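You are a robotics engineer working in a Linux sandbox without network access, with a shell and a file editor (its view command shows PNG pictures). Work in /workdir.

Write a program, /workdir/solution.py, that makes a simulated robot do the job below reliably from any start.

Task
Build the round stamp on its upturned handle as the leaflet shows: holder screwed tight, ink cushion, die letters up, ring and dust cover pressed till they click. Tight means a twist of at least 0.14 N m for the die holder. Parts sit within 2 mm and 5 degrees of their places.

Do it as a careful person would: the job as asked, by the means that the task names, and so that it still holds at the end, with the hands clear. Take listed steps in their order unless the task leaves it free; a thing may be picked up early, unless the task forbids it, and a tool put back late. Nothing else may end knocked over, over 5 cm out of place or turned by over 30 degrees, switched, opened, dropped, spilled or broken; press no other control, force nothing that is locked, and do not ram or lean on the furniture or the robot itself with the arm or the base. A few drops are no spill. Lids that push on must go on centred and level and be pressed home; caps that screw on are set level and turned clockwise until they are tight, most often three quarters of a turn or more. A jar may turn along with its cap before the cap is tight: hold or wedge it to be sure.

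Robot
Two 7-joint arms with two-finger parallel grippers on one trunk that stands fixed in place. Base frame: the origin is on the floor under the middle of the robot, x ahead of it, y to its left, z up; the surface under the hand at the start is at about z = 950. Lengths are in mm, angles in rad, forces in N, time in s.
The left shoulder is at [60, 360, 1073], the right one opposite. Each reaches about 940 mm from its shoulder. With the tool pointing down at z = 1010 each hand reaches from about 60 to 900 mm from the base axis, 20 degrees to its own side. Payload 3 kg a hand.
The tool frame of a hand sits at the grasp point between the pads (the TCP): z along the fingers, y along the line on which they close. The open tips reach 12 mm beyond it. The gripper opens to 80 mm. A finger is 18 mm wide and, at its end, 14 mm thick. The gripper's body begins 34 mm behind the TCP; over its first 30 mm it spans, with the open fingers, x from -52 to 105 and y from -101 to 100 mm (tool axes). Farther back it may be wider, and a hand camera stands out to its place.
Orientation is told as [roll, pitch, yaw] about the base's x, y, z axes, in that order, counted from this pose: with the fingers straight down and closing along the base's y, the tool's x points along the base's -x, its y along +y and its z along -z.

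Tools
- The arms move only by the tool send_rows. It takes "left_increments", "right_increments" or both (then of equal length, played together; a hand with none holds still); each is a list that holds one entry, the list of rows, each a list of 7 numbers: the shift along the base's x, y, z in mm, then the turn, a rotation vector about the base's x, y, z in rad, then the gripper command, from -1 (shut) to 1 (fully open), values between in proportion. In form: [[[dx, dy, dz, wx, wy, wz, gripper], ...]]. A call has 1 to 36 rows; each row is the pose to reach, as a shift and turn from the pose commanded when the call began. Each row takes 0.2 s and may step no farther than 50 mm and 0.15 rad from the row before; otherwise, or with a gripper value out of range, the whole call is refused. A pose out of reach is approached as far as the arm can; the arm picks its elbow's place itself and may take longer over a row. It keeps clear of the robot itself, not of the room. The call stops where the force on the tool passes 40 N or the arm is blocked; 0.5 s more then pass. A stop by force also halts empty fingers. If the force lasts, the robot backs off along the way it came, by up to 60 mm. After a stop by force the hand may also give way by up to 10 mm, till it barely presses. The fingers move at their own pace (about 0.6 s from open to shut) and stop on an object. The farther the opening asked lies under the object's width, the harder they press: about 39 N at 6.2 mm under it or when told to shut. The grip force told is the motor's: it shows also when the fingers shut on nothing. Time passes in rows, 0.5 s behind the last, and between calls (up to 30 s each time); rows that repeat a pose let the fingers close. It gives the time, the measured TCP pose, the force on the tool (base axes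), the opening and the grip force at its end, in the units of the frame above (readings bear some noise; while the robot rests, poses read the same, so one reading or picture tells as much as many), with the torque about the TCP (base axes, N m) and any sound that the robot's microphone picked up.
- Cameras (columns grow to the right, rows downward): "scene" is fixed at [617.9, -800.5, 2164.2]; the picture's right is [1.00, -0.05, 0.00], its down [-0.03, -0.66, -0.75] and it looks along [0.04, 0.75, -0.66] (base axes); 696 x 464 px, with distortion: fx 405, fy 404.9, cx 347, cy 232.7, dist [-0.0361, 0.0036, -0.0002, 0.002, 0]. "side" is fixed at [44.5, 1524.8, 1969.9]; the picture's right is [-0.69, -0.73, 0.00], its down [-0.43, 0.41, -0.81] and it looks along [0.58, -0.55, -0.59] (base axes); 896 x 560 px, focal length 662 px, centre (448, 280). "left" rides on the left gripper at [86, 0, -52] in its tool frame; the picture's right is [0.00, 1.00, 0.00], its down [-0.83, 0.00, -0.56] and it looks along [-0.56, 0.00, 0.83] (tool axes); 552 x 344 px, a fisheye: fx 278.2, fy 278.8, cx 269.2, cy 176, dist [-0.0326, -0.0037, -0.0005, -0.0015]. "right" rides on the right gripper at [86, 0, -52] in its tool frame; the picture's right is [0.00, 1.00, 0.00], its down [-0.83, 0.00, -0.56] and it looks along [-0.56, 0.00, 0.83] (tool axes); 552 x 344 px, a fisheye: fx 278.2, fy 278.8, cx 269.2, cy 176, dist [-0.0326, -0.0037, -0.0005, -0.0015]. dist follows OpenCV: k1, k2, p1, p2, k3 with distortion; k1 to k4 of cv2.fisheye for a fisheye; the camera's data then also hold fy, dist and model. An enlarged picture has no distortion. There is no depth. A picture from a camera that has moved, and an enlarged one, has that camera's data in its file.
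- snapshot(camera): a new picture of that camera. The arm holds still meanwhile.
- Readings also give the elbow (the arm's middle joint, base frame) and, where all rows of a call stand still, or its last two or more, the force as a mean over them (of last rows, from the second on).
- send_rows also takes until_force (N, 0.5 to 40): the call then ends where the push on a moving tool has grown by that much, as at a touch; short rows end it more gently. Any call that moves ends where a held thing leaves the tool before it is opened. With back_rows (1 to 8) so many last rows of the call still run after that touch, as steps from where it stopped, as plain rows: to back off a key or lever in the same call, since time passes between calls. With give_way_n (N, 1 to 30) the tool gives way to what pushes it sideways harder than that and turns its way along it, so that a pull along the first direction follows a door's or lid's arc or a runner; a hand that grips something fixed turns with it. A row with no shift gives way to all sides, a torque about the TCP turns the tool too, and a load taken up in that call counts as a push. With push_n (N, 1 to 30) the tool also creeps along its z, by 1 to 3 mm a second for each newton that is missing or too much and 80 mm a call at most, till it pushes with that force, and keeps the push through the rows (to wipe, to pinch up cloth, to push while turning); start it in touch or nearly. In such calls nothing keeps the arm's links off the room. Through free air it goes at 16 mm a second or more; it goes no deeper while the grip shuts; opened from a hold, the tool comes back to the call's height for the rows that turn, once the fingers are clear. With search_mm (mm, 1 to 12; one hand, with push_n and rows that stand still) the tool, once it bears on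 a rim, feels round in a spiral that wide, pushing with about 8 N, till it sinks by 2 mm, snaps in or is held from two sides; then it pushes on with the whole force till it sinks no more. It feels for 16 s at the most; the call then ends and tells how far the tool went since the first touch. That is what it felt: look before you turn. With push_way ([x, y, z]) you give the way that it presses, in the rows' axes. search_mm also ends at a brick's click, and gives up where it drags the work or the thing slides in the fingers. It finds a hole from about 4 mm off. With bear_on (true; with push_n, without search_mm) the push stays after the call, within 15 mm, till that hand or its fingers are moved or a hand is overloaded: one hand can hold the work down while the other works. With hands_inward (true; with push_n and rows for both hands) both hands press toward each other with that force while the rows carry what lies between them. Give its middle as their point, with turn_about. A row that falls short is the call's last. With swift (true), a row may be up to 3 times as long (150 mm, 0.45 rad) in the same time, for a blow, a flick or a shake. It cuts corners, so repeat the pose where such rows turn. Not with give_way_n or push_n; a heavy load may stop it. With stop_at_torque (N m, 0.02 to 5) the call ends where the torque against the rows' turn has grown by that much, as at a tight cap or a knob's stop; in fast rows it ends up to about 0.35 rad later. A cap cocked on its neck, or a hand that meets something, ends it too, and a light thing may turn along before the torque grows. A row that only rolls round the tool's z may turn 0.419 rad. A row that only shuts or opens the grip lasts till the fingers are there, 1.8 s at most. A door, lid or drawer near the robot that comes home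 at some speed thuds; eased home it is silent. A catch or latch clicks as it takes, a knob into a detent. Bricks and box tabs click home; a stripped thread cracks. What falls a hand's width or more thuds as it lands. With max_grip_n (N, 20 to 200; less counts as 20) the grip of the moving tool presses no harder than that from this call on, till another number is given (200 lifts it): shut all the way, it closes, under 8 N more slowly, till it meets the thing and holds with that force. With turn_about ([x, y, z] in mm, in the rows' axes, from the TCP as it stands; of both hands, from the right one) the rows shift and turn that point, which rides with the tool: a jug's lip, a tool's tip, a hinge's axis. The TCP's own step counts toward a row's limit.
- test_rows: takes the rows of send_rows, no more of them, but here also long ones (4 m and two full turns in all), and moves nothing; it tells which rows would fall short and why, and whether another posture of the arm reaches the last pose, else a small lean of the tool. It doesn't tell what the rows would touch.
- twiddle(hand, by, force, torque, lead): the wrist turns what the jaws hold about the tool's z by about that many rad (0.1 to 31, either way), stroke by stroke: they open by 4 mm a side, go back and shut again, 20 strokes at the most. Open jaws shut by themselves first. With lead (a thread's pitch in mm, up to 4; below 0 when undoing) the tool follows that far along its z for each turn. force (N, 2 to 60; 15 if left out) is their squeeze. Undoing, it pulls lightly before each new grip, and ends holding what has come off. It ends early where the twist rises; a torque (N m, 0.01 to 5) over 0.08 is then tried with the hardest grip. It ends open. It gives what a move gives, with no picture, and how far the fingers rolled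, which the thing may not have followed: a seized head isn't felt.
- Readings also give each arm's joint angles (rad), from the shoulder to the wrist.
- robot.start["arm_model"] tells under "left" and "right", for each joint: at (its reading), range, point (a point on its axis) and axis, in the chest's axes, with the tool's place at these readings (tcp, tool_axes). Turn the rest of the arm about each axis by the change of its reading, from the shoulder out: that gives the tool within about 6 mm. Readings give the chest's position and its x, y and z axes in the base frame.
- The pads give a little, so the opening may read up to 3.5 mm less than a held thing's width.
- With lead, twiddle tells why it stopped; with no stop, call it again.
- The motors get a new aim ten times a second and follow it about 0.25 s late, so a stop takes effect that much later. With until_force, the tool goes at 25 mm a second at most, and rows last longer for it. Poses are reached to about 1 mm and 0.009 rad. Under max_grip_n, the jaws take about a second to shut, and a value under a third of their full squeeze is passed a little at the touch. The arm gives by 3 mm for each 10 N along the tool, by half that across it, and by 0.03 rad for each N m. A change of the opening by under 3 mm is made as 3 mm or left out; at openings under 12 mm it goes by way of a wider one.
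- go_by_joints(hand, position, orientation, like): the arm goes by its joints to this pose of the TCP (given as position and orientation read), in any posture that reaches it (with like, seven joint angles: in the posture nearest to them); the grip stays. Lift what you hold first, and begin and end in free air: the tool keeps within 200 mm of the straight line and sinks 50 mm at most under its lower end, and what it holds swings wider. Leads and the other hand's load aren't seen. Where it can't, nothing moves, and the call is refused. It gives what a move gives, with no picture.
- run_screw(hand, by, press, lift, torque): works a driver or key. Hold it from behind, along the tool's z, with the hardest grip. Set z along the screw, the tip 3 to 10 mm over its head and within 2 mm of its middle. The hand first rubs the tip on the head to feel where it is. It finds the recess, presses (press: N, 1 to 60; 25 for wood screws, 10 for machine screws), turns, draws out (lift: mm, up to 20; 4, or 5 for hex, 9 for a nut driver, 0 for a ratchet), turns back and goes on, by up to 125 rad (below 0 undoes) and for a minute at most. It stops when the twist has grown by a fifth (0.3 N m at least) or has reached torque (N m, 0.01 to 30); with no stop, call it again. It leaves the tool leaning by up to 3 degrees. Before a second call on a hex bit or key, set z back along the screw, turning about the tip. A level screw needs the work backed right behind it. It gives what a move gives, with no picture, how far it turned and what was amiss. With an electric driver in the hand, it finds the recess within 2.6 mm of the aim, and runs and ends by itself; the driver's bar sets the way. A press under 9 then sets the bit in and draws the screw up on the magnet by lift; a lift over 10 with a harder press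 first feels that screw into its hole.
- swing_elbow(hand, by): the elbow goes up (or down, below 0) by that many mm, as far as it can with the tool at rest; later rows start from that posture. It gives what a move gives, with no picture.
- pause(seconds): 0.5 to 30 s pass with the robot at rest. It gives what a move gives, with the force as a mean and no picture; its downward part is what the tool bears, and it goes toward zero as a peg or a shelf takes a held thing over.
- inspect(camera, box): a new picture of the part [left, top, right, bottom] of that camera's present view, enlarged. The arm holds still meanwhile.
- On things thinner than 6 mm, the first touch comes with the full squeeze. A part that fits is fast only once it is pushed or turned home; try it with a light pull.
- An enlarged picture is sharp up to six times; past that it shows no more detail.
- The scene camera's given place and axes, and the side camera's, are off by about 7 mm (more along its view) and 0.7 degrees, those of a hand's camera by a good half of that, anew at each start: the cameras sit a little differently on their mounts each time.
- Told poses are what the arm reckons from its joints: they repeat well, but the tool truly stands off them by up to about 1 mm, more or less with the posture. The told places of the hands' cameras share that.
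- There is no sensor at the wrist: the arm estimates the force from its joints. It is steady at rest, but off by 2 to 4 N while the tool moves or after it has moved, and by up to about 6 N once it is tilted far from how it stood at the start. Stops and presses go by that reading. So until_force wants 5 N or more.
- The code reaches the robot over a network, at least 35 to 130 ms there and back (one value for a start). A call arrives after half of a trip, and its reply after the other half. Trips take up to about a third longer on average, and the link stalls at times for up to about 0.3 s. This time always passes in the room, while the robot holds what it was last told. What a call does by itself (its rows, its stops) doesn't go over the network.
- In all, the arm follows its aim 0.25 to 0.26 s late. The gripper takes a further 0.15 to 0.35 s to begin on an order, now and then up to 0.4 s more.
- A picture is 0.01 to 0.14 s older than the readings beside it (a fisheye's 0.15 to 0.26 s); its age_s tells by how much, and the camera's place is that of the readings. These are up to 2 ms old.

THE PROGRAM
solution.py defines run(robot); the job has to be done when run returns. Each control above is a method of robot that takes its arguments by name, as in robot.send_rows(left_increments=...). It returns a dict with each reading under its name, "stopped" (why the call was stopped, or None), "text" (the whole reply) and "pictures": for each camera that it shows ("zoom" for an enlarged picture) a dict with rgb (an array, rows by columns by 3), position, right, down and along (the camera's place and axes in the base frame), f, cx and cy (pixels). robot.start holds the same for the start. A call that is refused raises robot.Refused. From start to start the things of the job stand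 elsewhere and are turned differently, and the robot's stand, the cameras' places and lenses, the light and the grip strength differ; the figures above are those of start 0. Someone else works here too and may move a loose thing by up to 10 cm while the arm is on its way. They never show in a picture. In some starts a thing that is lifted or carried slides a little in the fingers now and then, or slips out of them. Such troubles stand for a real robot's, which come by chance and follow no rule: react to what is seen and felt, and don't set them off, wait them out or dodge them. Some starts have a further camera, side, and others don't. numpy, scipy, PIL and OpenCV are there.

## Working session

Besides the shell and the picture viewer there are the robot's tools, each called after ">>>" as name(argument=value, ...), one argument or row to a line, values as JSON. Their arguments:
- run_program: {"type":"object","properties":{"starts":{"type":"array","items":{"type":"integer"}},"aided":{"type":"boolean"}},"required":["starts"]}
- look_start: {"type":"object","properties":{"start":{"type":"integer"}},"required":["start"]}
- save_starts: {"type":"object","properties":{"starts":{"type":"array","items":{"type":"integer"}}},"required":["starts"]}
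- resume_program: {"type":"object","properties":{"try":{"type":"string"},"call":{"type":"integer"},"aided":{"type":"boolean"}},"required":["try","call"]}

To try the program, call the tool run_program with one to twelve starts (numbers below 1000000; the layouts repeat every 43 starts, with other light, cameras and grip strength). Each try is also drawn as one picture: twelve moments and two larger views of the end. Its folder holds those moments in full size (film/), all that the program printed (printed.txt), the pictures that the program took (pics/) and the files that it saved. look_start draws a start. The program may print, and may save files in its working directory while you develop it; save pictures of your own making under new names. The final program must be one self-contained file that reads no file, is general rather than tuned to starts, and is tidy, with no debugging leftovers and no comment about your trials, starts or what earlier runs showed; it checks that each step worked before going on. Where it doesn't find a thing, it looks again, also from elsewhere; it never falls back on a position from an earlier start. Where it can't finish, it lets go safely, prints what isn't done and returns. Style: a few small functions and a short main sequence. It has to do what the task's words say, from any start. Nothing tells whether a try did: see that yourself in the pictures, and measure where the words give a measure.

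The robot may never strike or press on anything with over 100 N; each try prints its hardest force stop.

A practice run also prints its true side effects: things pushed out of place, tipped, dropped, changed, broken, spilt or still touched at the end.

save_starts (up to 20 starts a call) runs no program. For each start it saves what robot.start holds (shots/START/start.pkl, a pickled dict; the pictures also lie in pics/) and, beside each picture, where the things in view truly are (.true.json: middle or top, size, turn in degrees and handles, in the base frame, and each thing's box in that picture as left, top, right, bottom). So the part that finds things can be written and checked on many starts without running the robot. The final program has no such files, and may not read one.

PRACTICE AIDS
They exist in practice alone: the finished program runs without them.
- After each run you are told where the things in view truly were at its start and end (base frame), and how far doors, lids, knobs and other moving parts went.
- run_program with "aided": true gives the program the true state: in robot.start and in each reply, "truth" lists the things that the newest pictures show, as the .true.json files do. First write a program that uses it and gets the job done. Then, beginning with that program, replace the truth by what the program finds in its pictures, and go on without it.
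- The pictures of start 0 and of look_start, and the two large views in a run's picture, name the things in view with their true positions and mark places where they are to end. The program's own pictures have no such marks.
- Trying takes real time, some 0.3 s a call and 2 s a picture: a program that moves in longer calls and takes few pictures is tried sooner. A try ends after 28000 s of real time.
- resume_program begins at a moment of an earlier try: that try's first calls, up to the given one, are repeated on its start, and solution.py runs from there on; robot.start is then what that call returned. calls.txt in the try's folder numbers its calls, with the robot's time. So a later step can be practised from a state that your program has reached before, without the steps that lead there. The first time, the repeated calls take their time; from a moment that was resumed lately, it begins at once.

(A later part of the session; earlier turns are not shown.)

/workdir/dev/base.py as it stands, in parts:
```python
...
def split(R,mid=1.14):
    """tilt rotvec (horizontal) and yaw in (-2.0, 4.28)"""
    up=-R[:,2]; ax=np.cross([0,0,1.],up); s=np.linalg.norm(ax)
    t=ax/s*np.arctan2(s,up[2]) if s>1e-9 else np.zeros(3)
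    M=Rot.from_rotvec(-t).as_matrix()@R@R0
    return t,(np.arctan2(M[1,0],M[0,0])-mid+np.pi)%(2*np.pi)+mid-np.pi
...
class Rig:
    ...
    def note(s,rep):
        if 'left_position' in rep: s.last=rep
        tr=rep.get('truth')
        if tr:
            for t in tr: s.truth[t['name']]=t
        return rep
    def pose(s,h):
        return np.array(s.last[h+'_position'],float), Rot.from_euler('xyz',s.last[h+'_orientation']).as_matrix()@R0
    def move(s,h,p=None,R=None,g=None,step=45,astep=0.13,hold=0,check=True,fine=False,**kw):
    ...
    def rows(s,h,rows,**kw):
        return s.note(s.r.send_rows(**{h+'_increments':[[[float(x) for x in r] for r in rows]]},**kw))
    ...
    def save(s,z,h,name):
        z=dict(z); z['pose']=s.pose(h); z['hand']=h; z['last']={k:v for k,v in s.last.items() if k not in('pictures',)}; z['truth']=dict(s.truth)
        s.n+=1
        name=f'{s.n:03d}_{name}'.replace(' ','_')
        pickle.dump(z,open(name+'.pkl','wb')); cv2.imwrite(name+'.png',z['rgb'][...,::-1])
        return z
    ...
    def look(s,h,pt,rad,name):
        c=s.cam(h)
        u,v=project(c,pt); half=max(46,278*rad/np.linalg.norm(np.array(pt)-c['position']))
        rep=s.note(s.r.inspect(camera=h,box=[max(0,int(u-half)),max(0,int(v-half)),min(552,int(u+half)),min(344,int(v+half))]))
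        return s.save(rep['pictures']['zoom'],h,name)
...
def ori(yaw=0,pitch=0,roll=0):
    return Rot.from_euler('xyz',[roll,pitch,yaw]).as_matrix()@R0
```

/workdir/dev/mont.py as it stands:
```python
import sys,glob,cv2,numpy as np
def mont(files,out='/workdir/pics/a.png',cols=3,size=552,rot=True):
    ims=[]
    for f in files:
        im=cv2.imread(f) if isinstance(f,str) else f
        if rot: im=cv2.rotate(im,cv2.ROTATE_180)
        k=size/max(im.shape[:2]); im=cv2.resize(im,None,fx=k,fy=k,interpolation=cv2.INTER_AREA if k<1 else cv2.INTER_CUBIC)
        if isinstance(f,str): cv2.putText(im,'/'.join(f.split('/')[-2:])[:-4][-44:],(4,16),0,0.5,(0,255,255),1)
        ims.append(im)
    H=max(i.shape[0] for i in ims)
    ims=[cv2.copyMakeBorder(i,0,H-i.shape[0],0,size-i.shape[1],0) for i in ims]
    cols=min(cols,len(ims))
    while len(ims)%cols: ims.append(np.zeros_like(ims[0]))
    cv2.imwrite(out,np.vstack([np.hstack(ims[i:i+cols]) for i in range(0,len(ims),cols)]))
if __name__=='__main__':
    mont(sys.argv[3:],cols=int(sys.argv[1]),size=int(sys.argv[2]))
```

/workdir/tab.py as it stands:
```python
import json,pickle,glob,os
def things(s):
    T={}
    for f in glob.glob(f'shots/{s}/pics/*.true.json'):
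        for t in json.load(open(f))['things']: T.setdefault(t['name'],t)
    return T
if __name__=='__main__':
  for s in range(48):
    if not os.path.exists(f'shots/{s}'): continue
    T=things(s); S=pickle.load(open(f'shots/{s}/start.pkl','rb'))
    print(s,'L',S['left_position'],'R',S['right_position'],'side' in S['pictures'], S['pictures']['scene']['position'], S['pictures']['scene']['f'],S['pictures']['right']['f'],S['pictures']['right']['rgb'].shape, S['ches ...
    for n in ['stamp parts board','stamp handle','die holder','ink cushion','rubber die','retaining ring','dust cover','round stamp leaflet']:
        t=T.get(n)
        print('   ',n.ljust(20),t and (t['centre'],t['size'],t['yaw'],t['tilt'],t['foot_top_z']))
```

View /workdir/pics/a.png

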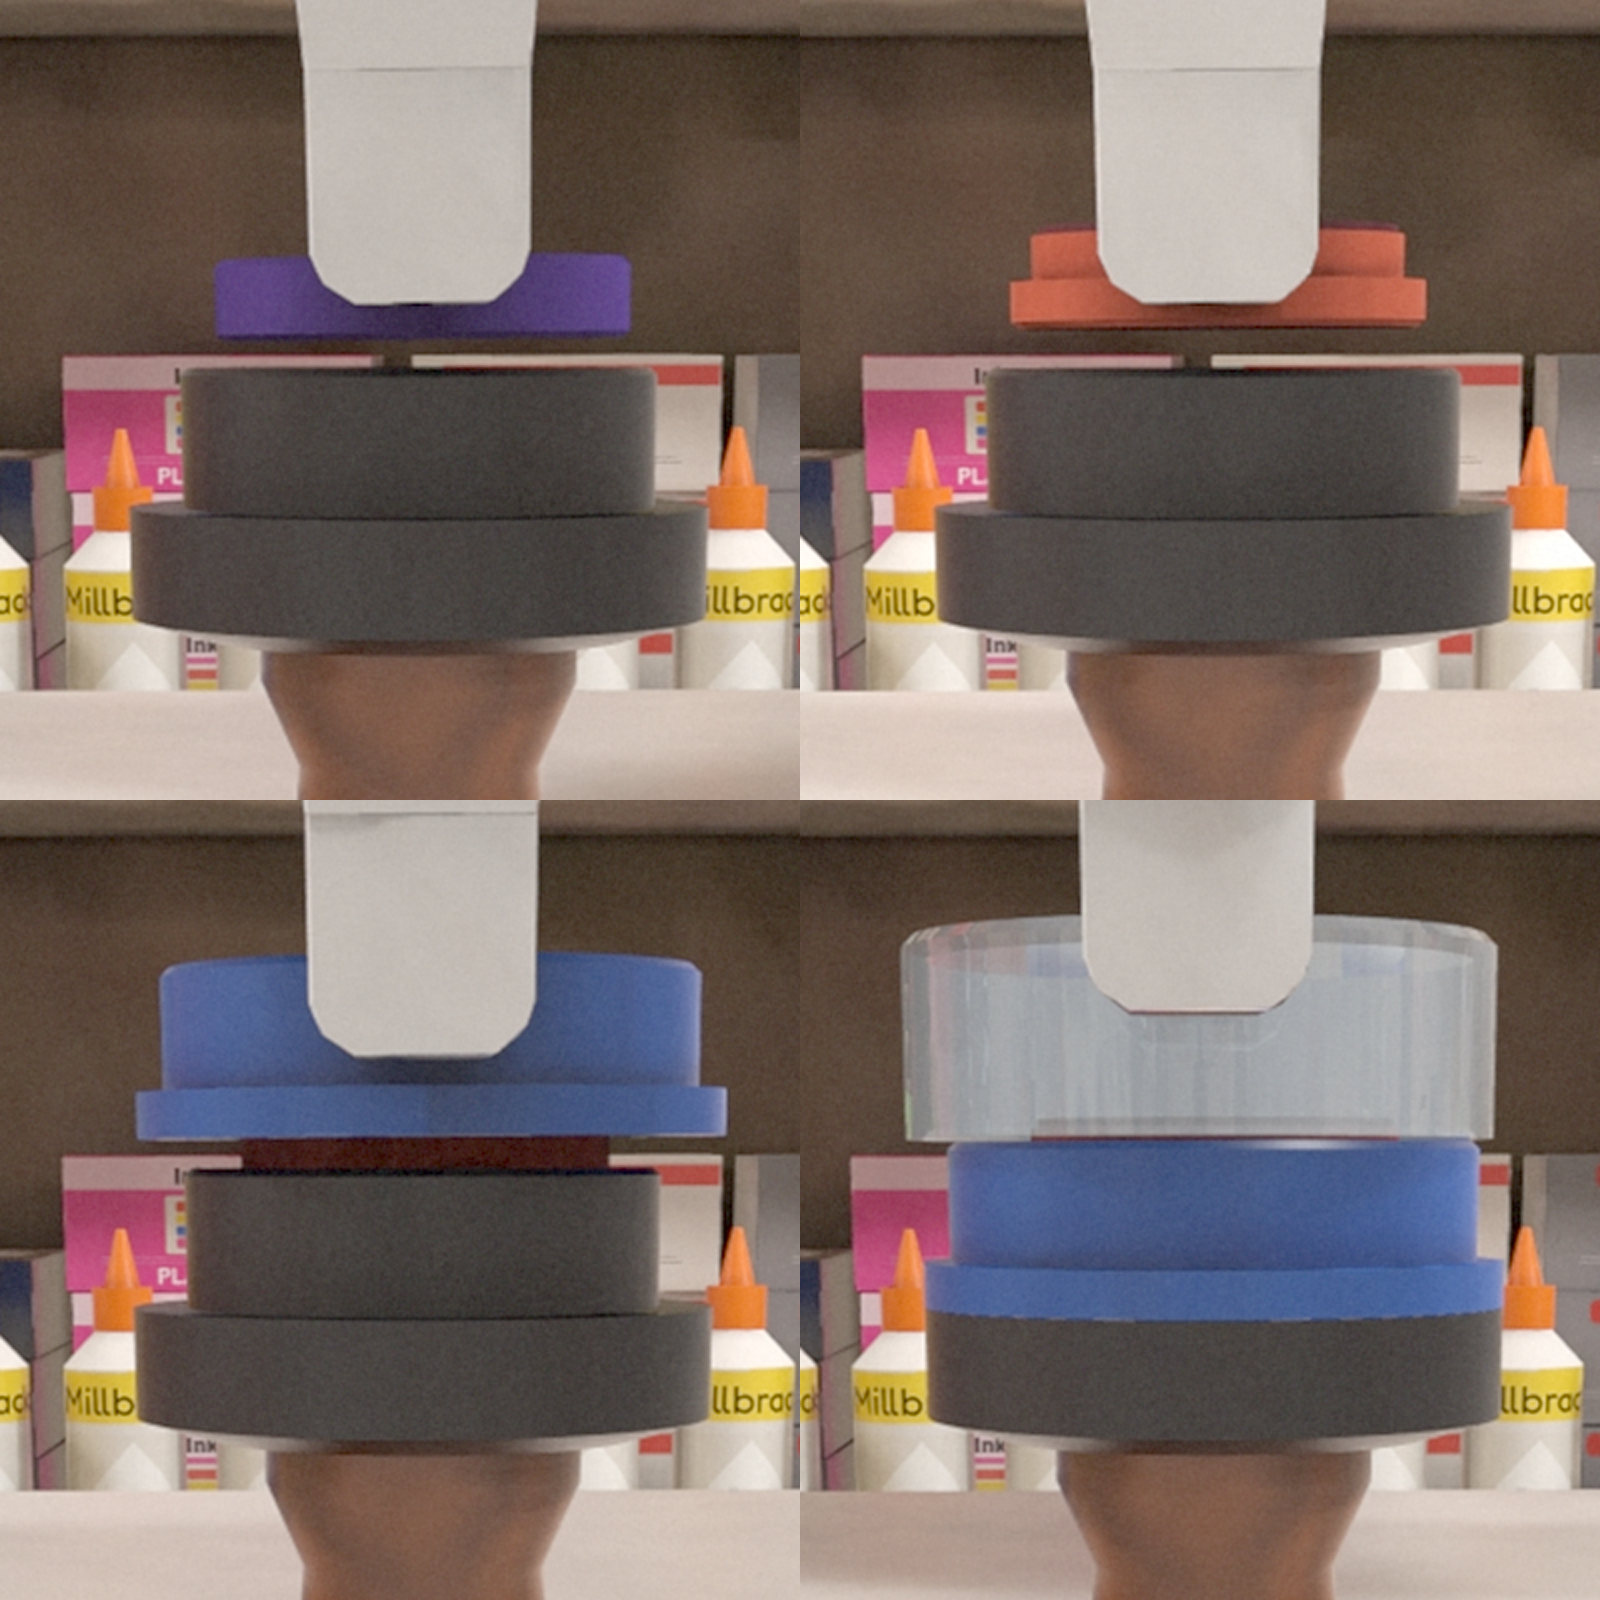

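```bash
cd /workdir && cat > solution.py <<'EOF'
import sys; sys.path.insert(0,'/workdir/dev')
from base import *
def run(robot):
    g=Rig(robot); h='right'
    def full(name):
        rep=g.note(robot.inspect(camera=h,box=[40,0,500,344])); return g.save(rep['pictures']['zoom'],h,name)
    for k in('left','right'): g.move(k,g.pose(k)[0]*[1,1,0]+[0,0,1290])
    g.move('left',[300,400,1290],ori(0),hold=2)
    p,R=g.pose('left'); g.look('left',p+R@[0,0,3],58,'padsL')
    g.move(h,[400,-200,1330],ori(0),hold=2)
    p,R=g.pose(h); g.look(h,p+R@[0,0,3],58,'pads')
    for x0,y0 in[(380,-200),(420,0)]:
        for dx,dy in[(0,0),(0,70),(70,70),(70,0)]:
            g.move(h,[x0+dx,y0+dy,1330],ori(0),hold=2); full('fwd')
    g.move(h,[450,-100,1270],ori(np.pi))
    D=Rot.from_rotvec([0,-0.55,0]).as_matrix()@ori(np.pi)
    for x0,y0 in[(560,0),(620,-200)]:
        for dx,dy in[(0,0),(0,60),(60,60),(60,0)]:
            g.move(h,[x0+dx,y0+dy,1270],D,hold=2); full('down')
    T={k:v for k,v in g.truth.items()}
    for n in['rubber die','ink cushion','die holder','retaining ring','dust cover','stamp handle']:
        c=np.array(T[n]['centre']); d=c[:2]-[60,-360]; az=np.arctan2(d[1],d[0]); r=np.hypot(*d)
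        if r>850: continue
        lean=0.0 if r<700 else 0.4
        R=Rot.from_rotvec(np.array([np.sin(az),-np.cos(az),0])*lean).as_matrix()@ori(np.pi+az*0.3)
        if n=='stamp handle': R=Rot.from_rotvec([0.45,0,0]).as_matrix()@ori(np.pi/2)
        if n=='stamp handle' and r>760: continue
        p=c-R[:,2]*(115 if n=='stamp handle' else 90)
        g.move(h,[*(p[:2]-0.1*d),1250],R); g.move(h,p,R,hold=2); g.look(h,c,55,n); g.move(h,[*(p[:2]-0.1*d),1250],R)
    g.move(h,[450,-100,1270],ori(np.pi/2))
    g.move('right',[400,-100,1260],ori(0)); g.move('right',[330,-100,1060],ori(0),hold=2)
    p,R=g.pose(h); g.look(h,p+R@[0,0,3],58,'pads')
    if abs(robot.start['right_position'][0]-493.1)<1:
      cmd=np.array([330,-100,1060.])
      for d in [(0,0,0)]*2+[(0.3,0,0)]*5+[(-0.3,0,0)]*5+[(0,0.3,0)]*4+[(0,-0.3,0)]*4+[(0,0,-1)]*6+[(0,0,1)]*4+[(0,0,-10)]*2+[(0,0,10)]*2:
        rep=g.rows(h,[[*d,0,0,0,1]]); cmd+=d
        print(d,np.round(g.pose(h)[0]-cmd,1),rep['right_orientation'],rep['right_ft_force'],rep['t'])
EOF
```

```text
(no output)
```

>>> run_program(
  starts=[0,27],
  aided=true,
)

```text
start 0: the program ran to its end; ended at 106 s after 102 calls; force stops 0; side effects: none; picture: runs/019_start0/film.png
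truly, at the start (base frame, mm): stamp handle middle [686.0, 52.0, 982.0], turned -61.0 degrees; ink cushion middle [686.0, -147.0, 973.0], turned -94.0 degrees; rubber die middle [680.0, -227.0, 974.0], turned -94.0 degrees; die holder middle [640.0, -55.0, 970.0], turned 42.0 degrees; retaining ring middle [761.0, -87.0, 966.0], turned -136.0 degrees; dust cover middle [812.0, -223.0, 966.0], turned 42.0 degrees; copia fiel stamp middle [558.0, -150.0, 980.0], turned -90.0 degrees; round stamp leaflet middle [751.0, 329.0, 1083.0], turned -92.0 degrees; invoice book middle [578.0, 150.0, 954.0], turned -90.0 degrees; ink pad middle [570.0, -280.0, 957.0], turned -90.0 degrees; pagado stamp middle [558.0, -50.0, 980.0], turned -90.0 degrees; order book middle [578.0, 350.0, 954.0], turned -90.0 degrees; stamp parts board middle [726.0, -150.0, 960.0], turned -94.0 degrees; highlighter middle [987.0, 124.0, 1051.0], turned 19.0 degrees; red jar lid middle [1015.0, 134.0, 1124.0], turned -90.0 degrees; highlighter middle [995.0, 156.0, 1038.0], turned -48.0 degrees
truly, at the end (base frame, mm): stamp handle middle [686.0, 52.0, 982.0], turned -61.0 degrees; ink cushion middle [686.0, -147.0, 973.0], turned -94.0 degrees; rubber die middle [680.0, -227.0, 974.0], turned -94.0 degrees; die holder middle [640.0, -55.0, 970.0], turned 42.0 degrees; retaining ring middle [761.0, -87.0, 966.0], turned -136.0 degrees; dust cover middle [812.0, -223.0, 966.0], turned 42.0 degrees; pagado stamp middle [558.0, -50.0, 980.0], turned -90.0 degrees; copia fiel stamp middle [558.0, -150.0, 980.0], turned -90.0 degrees; ink pad middle [570.0, -280.0, 957.0], turned -90.0 degrees; invoice book middle [578.0, 150.0, 954.0], turned -90.0 degrees; stamp parts board middle [726.0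, -150.0, 960.0], turned -94.0 degrees; order book middle [578.0, 350.0, 954.0], turned -90.0 degrees
truly, parts that move: tape dispenser roll turns from 0 (shut) to 360 (open) degrees: 0 at the start, 0 to 0 on the way, 0 at the end
(0, 0, 0) [0.4 0.1 0.5] [0.002, 0.005, 0.005] [1.0, -0.5, 0.6] 79.3
(0, 0, 0) [0.4 0.1 0.5] [0.002, 0.005, 0.005] [0.9, -0.5, 0.7] 80.2
(0.3, 0, 0) [0.1 0.1 0.5] [0.002, 0.005, 0.005] [1.1, -0.5, 0.6] 80.9
(0.3, 0, 0) [0.9 0.1 0.3] [0.002, 0.005, 0.005] [0.6, -0.4, 0.5] 81.7
(0.3, 0, 0) [0.5 0.2 0.3] [0.002, 0.005, 0.005] [0.7, -0.3, 0.5] 82.5
(0.3, 0, 0) [0.2 0.2 0.3] [0.002, 0.005, 0.005] [0.7, -0.4, 0.6] 83.3
(0.3, 0, 0) [0.7 0.1 0.3] [0.002, 0.005, 0.005] [0.0, -0.1, 0.3] 84.1
(-0.3, 0, 0) [1.  0.1 0.3] [0.002, 0.005, 0.005] [0.1, -0.1, 0.3] 84.9
(-0.3, 0, 0) [0.3 0.3 0.5] [0.002, 0.005, 0.005] [0.1, -0.1, 0.4] 85.7
(-0.3, 0, 0) [0.7 0.3 0.5] [0.002, 0.005, 0.005] [0.2, -0.1, 0.3] 86.5
(-0.3, 0, 0) [1.  0.3 0.5] [0.002, 0.005, 0.005] [0.1, -0.1, 0.3] 87.3
(-0.3, 0, 0) [0.5 0.1 0.3] [0.002, 0.005, 0.005] [0.6, 0.2, 0.2] 88.1
(0, 0.3, 0) [0.3 1.  0.1] [0.002, 0.005, 0.005] [0.6, -0.3, 0.3] 88.9
(0, 0.3, 0) [0.3 0.7 0.1] [0.002, 0.005, 0.005] [0.5, -0.3, 0.2] 89.7
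(0, 0.3, 0) [0.3 0.4 0.1] [0.002, 0.005, 0.005] [0.5, -0.2, 0.1] 90.5
(0, 0.3, 0) [0.3 0.1 0.1] [0.002, 0.005, 0.005] [0.5, -0.3, 0.1] 91.3
(0, -0.3, 0) [0.3 0.4 0.1] [0.002, 0.005, 0.005] [0.6, -0.4, 0.1] 92.1
(0, -0.3, 0) [0.3 0.7 0.1] [0.002, 0.005, 0.005] [0.6, -0.3, 0.2] 92.9
(0, -0.3, 0) [0.3 1.  0.1] [0.002, 0.005, 0.005] [0.5, -0.3, 0.2] 93.7
(0, -0.3, 0) [0.3 1.3 0.1] [0.002, 0.005, 0.005] [0.6, -0.3, 0.2] 94.5
(0, 0, -1) [0.1 0.3 0.3] [0.002, 0.005, 0.005] [0.5, 0.3, 0.3] 95.3
(0, 0, -1) [0.2 0.3 0.5] [0.002, 0.005, 0.005] [0.3, 0.0, 0.0] 96.1
(0, 0, -1) [0.3 0.3 0.3] [0.002, 0.005, 0.005] [0.6, 0.4, 0.0] 96.9
(0, 0, -1) [0.3 0.3 0.3] [0.002, 0.005, 0.005] [0.8, 0.0, 0.1] 97.7
(0, 0, -1) [0.1 0.3 0.3] [0.002, 0.005, 0.005] [0.7, 0.0, 0.2] 98.4
(0, 0, -1) [0.3 0.3 0.4] [0.002, 0.005, 0.005] [0.2, 0.0, 0.3] 99.2
(0, 0, 1) [0.3 0.1 0.4] [0.002, 0.005, 0.005] [0.3, 0.2, -0.1] 100.0
(0, 0, 1) [0.2 0.4 0.2] [0.002, 0.005, 0.005] [0.6, 0.2, -0.8] 100.8
(0, 0, 1) [0.1 0.4 0.2] [0.002, 0.005, 0.005] [0.8, 0.3, -1.0] 101.7
(0, 0, 1) [-0.1  0.2  0.3] [0.002, 0.005, 0.005] [0.8, 0.6, -1.0] 102.4
(0, 0, -10) [ 0.2  0.4 -0.5] [0.002, 0.005, 0.003] [-0.2, 0.8, -0.2] 103.2
(0, 0, -10) [0.5 0.4 0.4] [0.002, 0.005, 0.005] [-0.2, 0.1, -0.4] 104.0
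(0, 0, 10) [0.4 0.3 0.2] [0.002, 0.003, 0.005] [-0.6, -0.3, -1.8] 104.8
(0, 0, 10) [ 0.4  0.1 -0.1] [0.002, 0.005, 0.005] [-0.3, 1.2, -2.2] 105.6

start 27: the program ran to its end; ended at 70 s after 60 calls; force stops 0; side effects: none; picture: runs/019_start27/film.png
truly, at the start (base frame, mm): stamp handle middle [739.0, 212.0, 982.0], turned -86.0 degrees; ink cushion middle [725.0, 0.0, 973.0], turned -90.0 degrees; rubber die middle [725.0, -80.0, 974.0], turned -90.0 degrees; die holder middle [723.0, 130.0, 969.0], turned 166.0 degrees; retaining ring middle [862.0, 98.0, 964.0], turned -13.0 degrees; dust cover middle [795.0, -100.0, 968.0], turned 82.0 degrees; invoice book middle [628.0, 300.0, 954.0], turned -90.0 degrees; ink pad middle [620.0, -130.0, 957.0], turned -90.0 degrees; order book middle [628.0, 500.0, 954.0], turned -90.0 degrees; copia fiel stamp middle [608.0, 0.0, 980.0], turned -90.0 degrees; tape dispenser middle [896.0, -220.0, 989.0], turned -94.0 degrees; tape dispenser roll middle [940.0, -224.0, 1022.0], turned to 0.0 degrees (shut 0.0, open 360.0); pagado stamp middle [608.0, 100.0, 980.0], turned -90.0 degrees; stamp parts board middle [765.0, 0.0, 960.0], turned -90.0 degrees; round stamp leaflet middle [868.0, 474.0, 1083.0], turned -89.0 degrees; pink counter display middle [1054.0, -211.0, 1092.0], turned -90.0 degrees
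truly, at the end (base frame, mm): stamp handle middle [739.0, 212.0, 982.0], turned -86.0 degrees; ink cushion middle [725.0, 0.0, 973.0], turned -90.0 degrees; rubber die middle [725.0, -80.0, 974.0], turned -90.0 degrees; die holder middle [723.0, 130.0, 969.0], turned 166.0 degrees; retaining ring middle [862.0, 98.0, 964.0], turned -13.0 degrees; dust cover middle [795.0, -100.0, 968.0], turned 82.0 degrees; ink pad middle [620.0, -130.0, 957.0], turned -90.0 degrees; copia fiel stamp middle [608.0, 0.0, 980.0], turned -90.0 degrees; pagado stamp middle [608.0, 100.0, 980.0], turned -90.0 degrees
truly, parts that move: tape dispenser roll turns from 0 (shut) to 360 (open) degrees: 0 at the start, 0 to 0 on the way, 0 at the end
```

```bash
cd /workdir; ls runs; cat runs/019*/printed.txt
```

```text
002_start1
005_start2
006_start2
007_start2
008_start2
009_start45
010_start37
011_start37
012_start37
013_start37
014_start37
015_start37
016_start37
017_start0
018_start0
019_start0
019_start27
(0, 0, 0) [0.4 0.1 0.5] [0.002, 0.005, 0.005] [1.0, -0.5, 0.6] 79.3
(0, 0, 0) [0.4 0.1 0.5] [0.002, 0.005, 0.005] [0.9, -0.5, 0.7] 80.2
(0.3, 0, 0) [0.1 0.1 0.5] [0.002, 0.005, 0.005] [1.1, -0.5, 0.6] 80.9
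(0.3, 0, 0) [0.9 0.1 0.3] [0.002, 0.005, 0.005] [0.6, -0.4, 0.5] 81.7
(0.3, 0, 0) [0.5 0.2 0.3] [0.002, 0.005, 0.005] [0.7, -0.3, 0.5] 82.5
(0.3, 0, 0) [0.2 0.2 0.3] [0.002, 0.005, 0.005] [0.7, -0.4, 0.6] 83.3
(0.3, 0, 0) [0.7 0.1 0.3] [0.002, 0.005, 0.005] [0.0, -0.1, 0.3] 84.1
(-0.3, 0, 0) [1.  0.1 0.3] [0.002, 0.005, 0.005] [0.1, -0.1, 0.3] 84.9
(-0.3, 0, 0) [0.3 0.3 0.5] [0.002, 0.005, 0.005] [0.1, -0.1, 0.4] 85.7
(-0.3, 0, 0) [0.7 0.3 0.5] [0.002, 0.005, 0.005] [0.2, -0.1, 0.3] 86.5
(-0.3, 0, 0) [1.  0.3 0.5] [0.002, 0.005, 0.005] [0.1, -0.1, 0.3] 87.3
(-0.3, 0, 0) [0.5 0.1 0.3] [0.002, 0.005, 0.005] [0.6, 0.2, 0.2] 88.1
(0, 0.3, 0) [0.3 1.  0.1] [0.002, 0.005, 0.005] [0.6, -0.3, 0.3] 88.9
(0, 0.3, 0) [0.3 0.7 0.1] [0.002, 0.005, 0.005] [0.5, -0.3, 0.2] 89.7
(0, 0.3, 0) [0.3 0.4 0.1] [0.002, 0.005, 0.005] [0.5, -0.2, 0.1] 90.5
(0, 0.3, 0) [0.3 0.1 0.1] [0.002, 0.005, 0.005] [0.5, -0.3, 0.1] 91.3
(0, -0.3, 0) [0.3 0.4 0.1] [0.002, 0.005, 0.005] [0.6, -0.4, 0.1] 92.1
(0, -0.3, 0) [0.3 0.7 0.1] [0.002, 0.005, 0.005] [0.6, -0.3, 0.2] 92.9
(0, -0.3, 0) [0.3 1.  0.1] [0.002, 0.005, 0.005] [0.5, -0.3, 0.2] 93.7
(0, -0.3, 0) [0.3 1.3 0.1] [0.002, 0.005, 0.005] [0.6, -0.3, 0.2] 94.5
(0, 0, -1) [0.1 0.3 0.3] [0.002, 0.005, 0.005] [0.5, 0.3, 0.3] 95.3
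(0, 0, -1) [0.2 0.3 0.5] [0.002, 0.005, 0.005] [0.3, 0.0, 0.0] 96.1
(0, 0, -1) [0.3 0.3 0.3] [0.002, 0.005, 0.005] [0.6, 0.4, 0.0] 96.9
(0, 0, -1) [0.3 0.3 0.3] [0.002, 0.005, 0.005] [0.8, 0.0, 0.1] 97.7
(0, 0, -1) [0.1 0.3 0.3] [0.002, 0.005, 0.005] [0.7, 0.0, 0.2] 98.4
(0, 0, -1) [0.3 0.3 0.4] [0.002, 0.005, 0.005] [0.2, 0.0, 0.3] 99.2
(0, 0, 1) [0.3 0.1 0.4] [0.002, 0.005, 0.005] [0.3, 0.2, -0.1] 100.0
(0, 0, 1) [0.2 0.4 0.2] [0.002, 0.005, 0.005] [0.6, 0.2, -0.8] 100.8
(0, 0, 1) [0.1 0.4 0.2] [0.002, 0.005, 0.005] [0.8, 0.3, -1.0] 101.7
(0, 0, 1) [-0.1  0.2  0.3] [0.002, 0.005, 0.005] [0.8, 0.6, -1.0] 102.4
(0, 0, -10) [ 0.2  0.4 -0.5] [0.002, 0.005, 0.003] [-0.2, 0.8, -0.2] 103.2
(0, 0, -10) [0.5 0.4 0.4] [0.002, 0.005, 0.005] [-0.2, 0.1, -0.4] 104.0
(0, 0, 10) [0.4 0.3 0.2] [0.002, 0.003, 0.005] [-0.6, -0.3, -1.8] 104.8
(0, 0, 10) [ 0.4  0.1 -0.1] [0.002, 0.005, 0.005] [-0.3, 1.2, -2.2] 105.6
```

```bash
cd /workdir && python3 dev/mont.py 4 420 runs/019_start27/{001,002,003,005,007,009,011,013,015,017}*.png runs/019_start0/{019,020,021,022,023,024}*.png; python3 -c "
import pickle
for f in ['003_fwd','011_down','002_pads']:
  z=pickle.load(open('runs/019_start27/%s.pkl'%f,'rb')); print({k:(v.shape if k=='rgb' else v) for k,v in z.items() if k not in('last','truth','pose')})"
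```

```text
{'position': array([ 291.1, -198.9, 1381.1]), 'right': array([ 1.2e-03,  1.0e+00, -4.0e-04]), 'down': array([ 8.257e-01, -8.000e-04,  5.640e-01]), 'along': array([ 0.5641, -0.001 , -0.8257]), 'f': 179.9, 'cx': 273.6, 'cy': 284.0, 'age_s': 0.248, 'rgb': (552, 552, 3), 'hand': 'right'}
{'position': array([ 607.2,    1.5, 1359.2]), 'right': array([-0.0026, -1.    , -0.002 ]), 'down': array([-0.9988,  0.0025,  0.0496]), 'along': array([-0.0496,  0.0021, -0.9988]), 'f': 179.9, 'cx': 273.6, 'cy': 284.0, 'age_s': 0.232, 'rgb': (552, 552, 3), 'hand': 'right'}
{'position': array([ 311.6, -199. , 1381.2]), 'right': array([ 9.e-04,  1.e+00, -0.e+00]), 'down': array([ 8.257e-01, -8.000e-04,  5.640e-01]), 'along': array([ 5.640e-01, -6.000e-04, -8.257e-01]), 'f': 353.3, 'cx': 276.3, 'cy': 163.0, 'age_s': 0.246, 'rgb': (552, 552, 3), 'hand': 'right'}
```

View /workdir/pics/a.png

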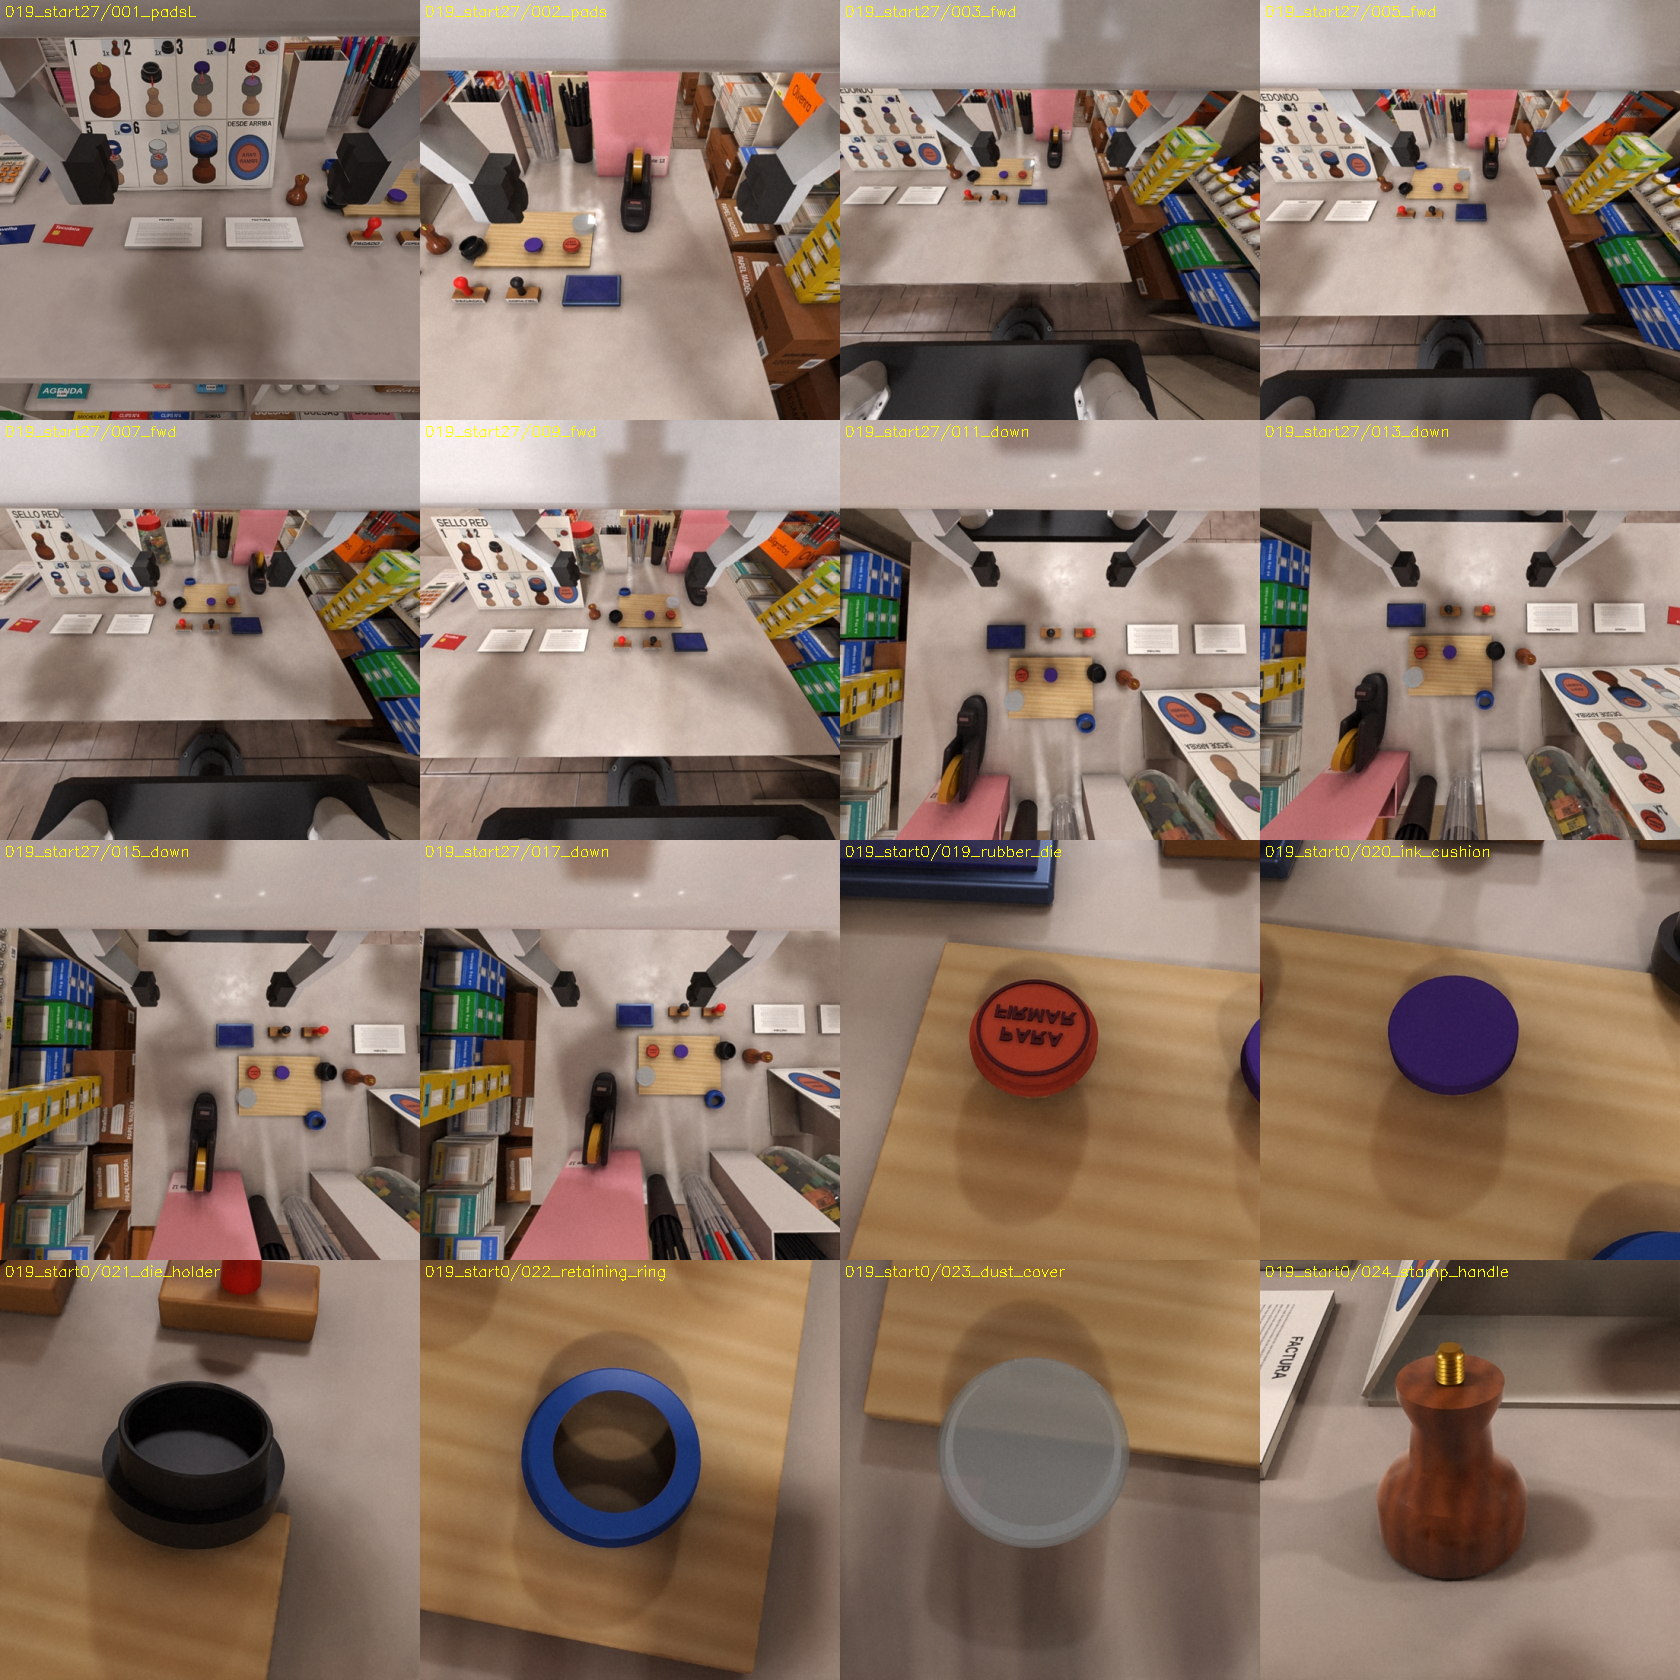

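```bash
cd /workdir && cat > dev/st1.py <<'EOF'
import sys,glob; sys.path.insert(0,'dev'); sys.path.insert(0,'.')
from base import *
from mont import mont
from tab import things
class V:
    def __init__(s,z):
        s.rgb=z['rgb']; s.eye=np.array(z['position']); A=np.array([z['right'],z['down'],z['along']]); u,_,vt=np.linalg.svd(A); s.A=u@vt
        s.K=np.array([[z['f'],0,z['cx']],[0,z['f'],z['cy']],[0,0,1.]]); s.pose=z['pose']
        im=np.log(cv2.GaussianBlur(s.rgb.astype(np.float32),(0,0),0.7)+15)
        s.tex=im-cv2.GaussianBlur(im,(0,0),4)
        v,u=np.mgrid[:im.shape[0],:im.shape[1]]
        s.rays=(np.dstack([u,v,np.ones_like(u)])@np.linalg.inv(s.K).T@s.A).astype(np.float32)
        d=s.rays@s.pose[1]
        hand=np.zeros(u.shape,bool)
        for x in(-14,0,14):
            t=(x-86)/np.minimum(d[...,0],-1e-6); y=abs(d[...,1]*t); zz=-52+d[...,2]*t
            hand|=(zz<-28)|((zz<19)&(y>33)&(y<73))
        s.free=~hand
def sweep(a,others,levels):
    cost=[]
    for h in levels:
        tot=0
        for b in others:
            H=b.K@b.A@(np.eye(3)+np.outer(a.eye-b.eye,[0,0,1])/(h-a.eye[2]))@a.A.T@np.linalg.inv(a.K)
            fl=cv2.INTER_LINEAR|cv2.WARP_INVERSE_MAP
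            w=cv2.warpPerspective(b.tex*b.free[...,None],H,(552,552),flags=fl)
            d=w-a.tex
            num=cv2.blur((d*d).sum(2),(5,5)); den=cv2.blur((w*w+a.tex*a.tex).sum(2),(5,5))
            tot=tot+(num+0.003)/(den+0.003)
        cost.append(tot/len(others))
    cost=np.array(cost); k=cost.argmin(0); c=cost.min(0)
    idx=np.arange(len(levels))[:,None,None]
    rival=np.where(abs(idx-k)>5,cost,9).min(0)
    kk=np.clip(k,1,len(levels)-2)[None]
    c0,c1,c2=[np.take_along_axis(cost,kk+i,0)[0] for i in(-1,0,1)]
    sub=np.clip(0.5*(c0-c2)/np.maximum(c0+c2-2*c1,1e-6),-1,1)
    z=np.interp(kk[0]+sub,np.arange(len(levels)),levels)
    ok=(c<0.25)&(rival>c*1.5+0.08)&a.free&(k>0)&(k<len(levels)-1)&(a.rays[...,2]<-0.2)
    P=a.eye+a.rays*((z-a.eye[2])/a.rays[...,2])[...,None]
    return P,ok
if __name__=='__main__':
  out=[]
  for run in sys.argv[1:]:
    s=int(run.split('start')[1]); T=things(s)
    for kind in('fwd','down'):
        vs=[V(pickle.load(open(f,'rb'))) for f in sorted(glob.glob(f'{run}/*_{kind}.pkl'))]
        pts=[]; t=time.time()
        for g in(vs[:4],vs[4:]):
            for i in(0,2):
                a=g[i]; D=a.eye[2]-np.array([915,1255.]); levels=a.eye[2]-1/np.linspace(1/D[0],1/D[1],110)
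                P,ok=sweep(a,[b for b in g if b is not a],levels); pts.append(P[ok])
        pts=np.vstack(pts); print(len(pts),time.time()-t)
        Hm=np.zeros((900,900)); i=((1100-pts[:,0])).astype(int); j=((450-pts[:,1])).astype(int); m=(i>=0)&(i<900)&(j>=0)&(j<900)
        np.maximum.at(Hm,(i[m],j[m]),pts[m,2]); Hm=cv2.dilate(Hm,np.ones((2,2)))
        im=cv2.applyColorMap((np.sqrt(np.clip((Hm-945)/290,0,1))*255).astype(np.uint8),cv2.COLORMAP_JET); im[Hm==0]=0
        for n,t in T.items():
            c=t['centre']; r=((450-c[1],1100-c[0]),(t['size'][1],t['size'][0]),-t['yaw']); cv2.polylines(im,[cv2.boxPoints(r).astype(int)],True,(255,255,255),1)
        out.append(im)
  mont(out,cols=2,size=850,rot=False)
EOF
python3 dev/st1.py runs/019_start0 runs/019_start27
```

```text
119564 22.509559392929077
213438 19.08743190765381
106800 19.27129888534546Traceback (most recent call last):
  File "/workdir/dev/st1.py", line 57, in <module>
    c=t['centre']; r=((450-c[1],1100-c[0]),(t['size'][1],t['size'][0]),-t['yaw']); cv2.polylines(im,[cv2.boxPoints(r).astype(int)],True,(255,255,255),1)
                                            ~^^^^^^^^
KeyError: 'size'
```

View /workdir/pics/a.png

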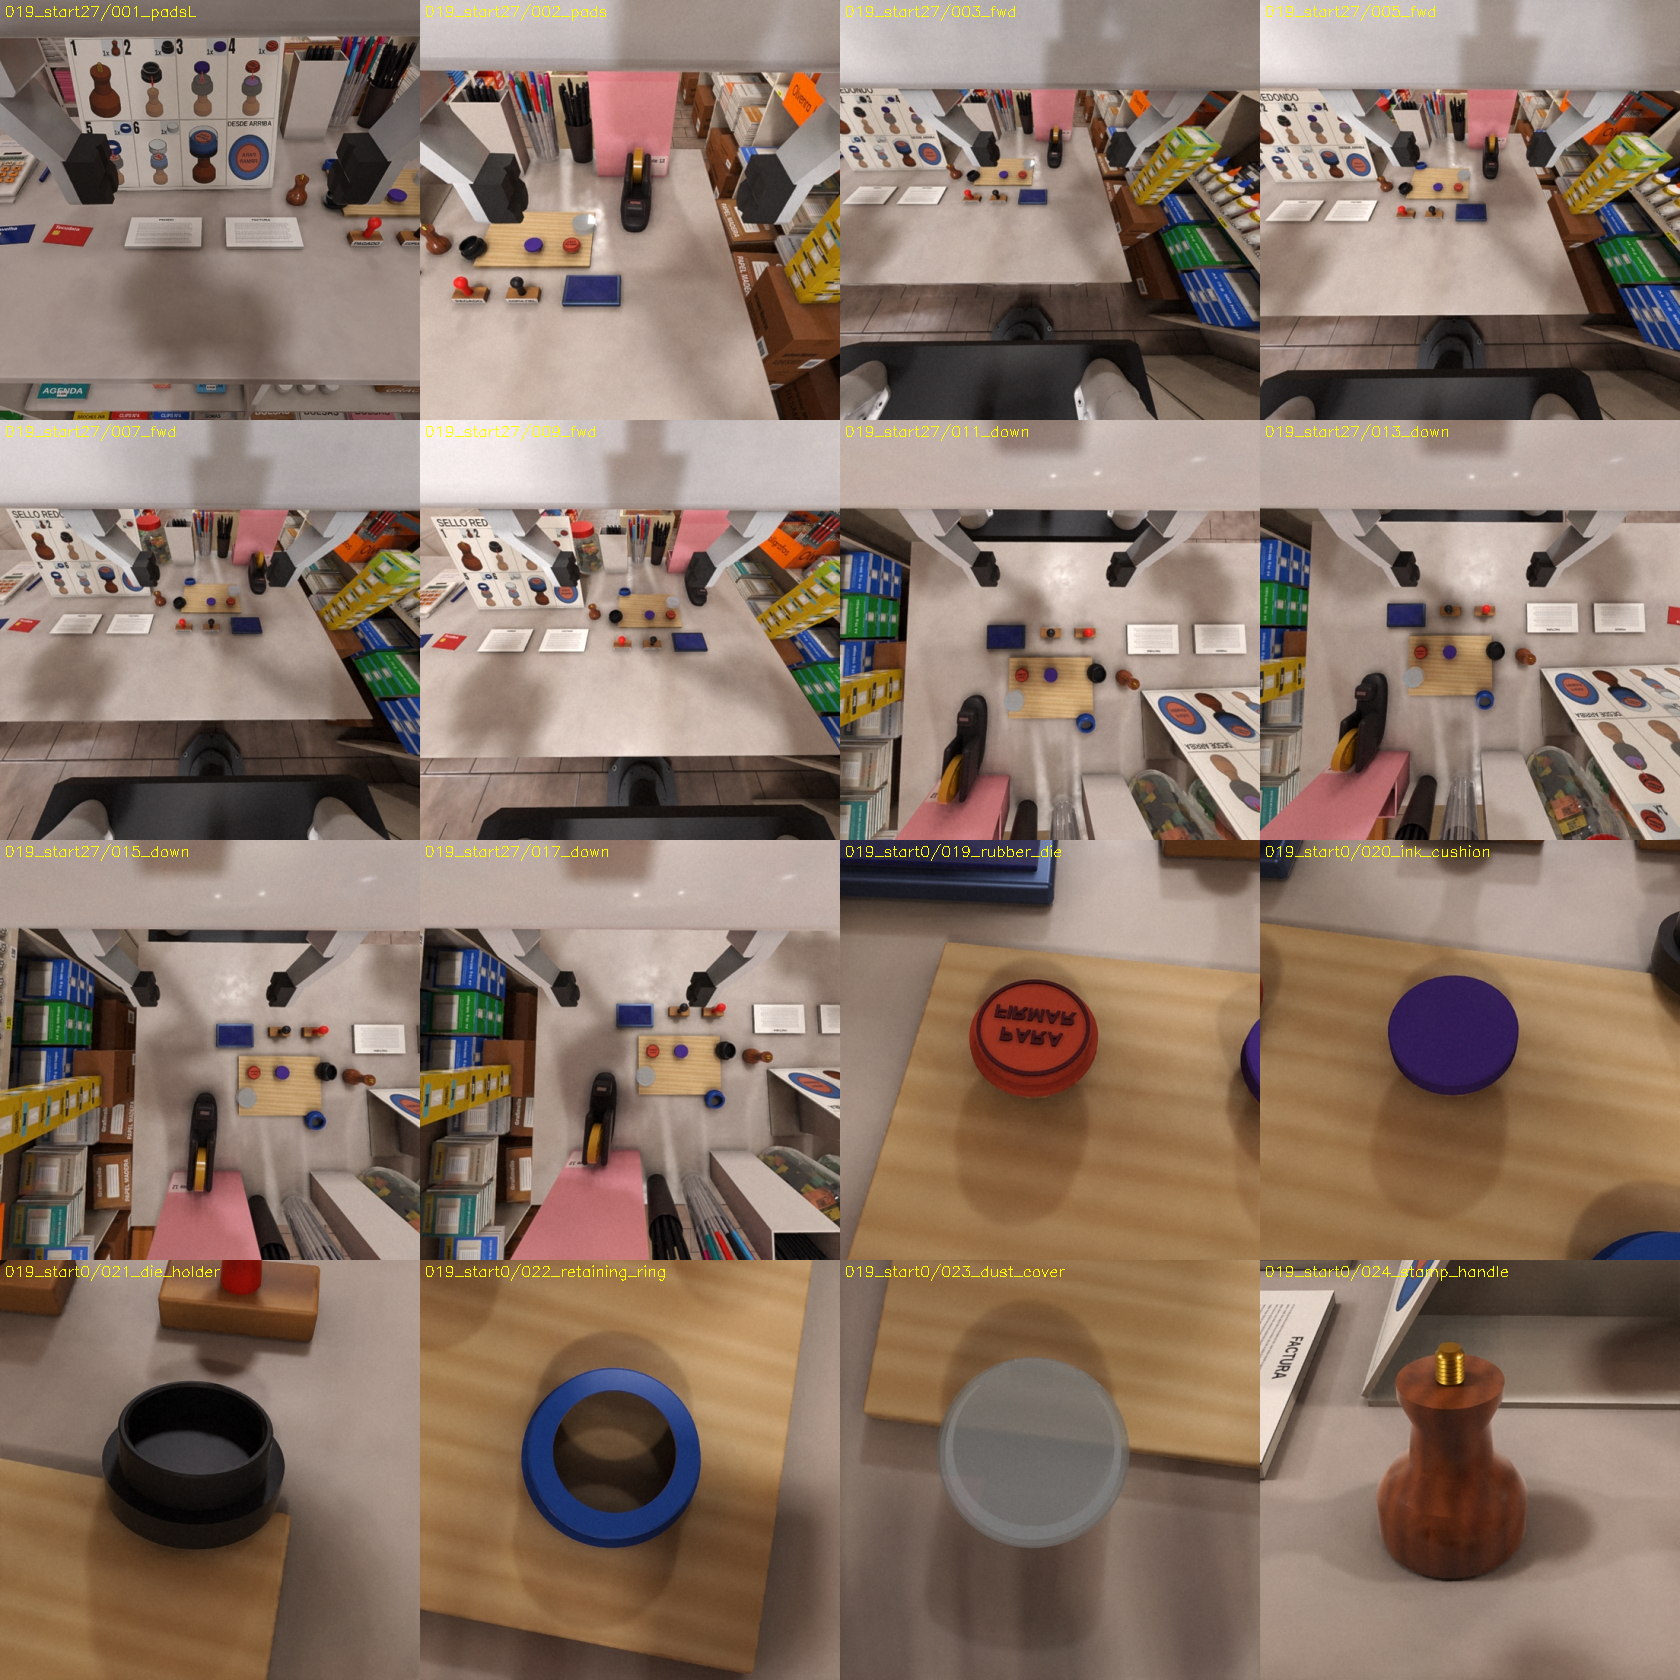

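```bash
cd /workdir && python3 - <<'EOF'
s=open('dev/st1.py').read()
s=s.replace("for n,t in T.items():\n","for n,t in T.items():\n            if 'size' not in t: continue\n")
s=s.replace("w=cv2.warpPerspective(b.tex*b.free[...,None],H,(552,552),flags=fl)","w=cv2.warpPerspective(b.tex,H,(552,552),flags=fl)")
s=s.replace("        s.free=~hand\n","        s.free=~hand; s.tex=s.tex*s.free[...,None]; s.en=cv2.blur((s.tex**2).sum(2),(5,5))\n")
s=s.replace("num=cv2.blur((d*d).sum(2),(5,5)); den=cv2.blur((w*w+a.tex*a.tex).sum(2),(5,5))","num=cv2.blur(cv2.transform(d*d,np.ones((1,3))),(5,5)); den=cv2.warpPerspective(b.en,H,(552,552),flags=fl)+a.en")
open('dev/st1.py','w').write(s)
EOF
python3 dev/st1.py runs/019_start0 runs/019_start27
```

```text
120583 9.672526597976685
216352 6.842916488647461
107836 6.665142297744751
183236 7.550686836242676
```

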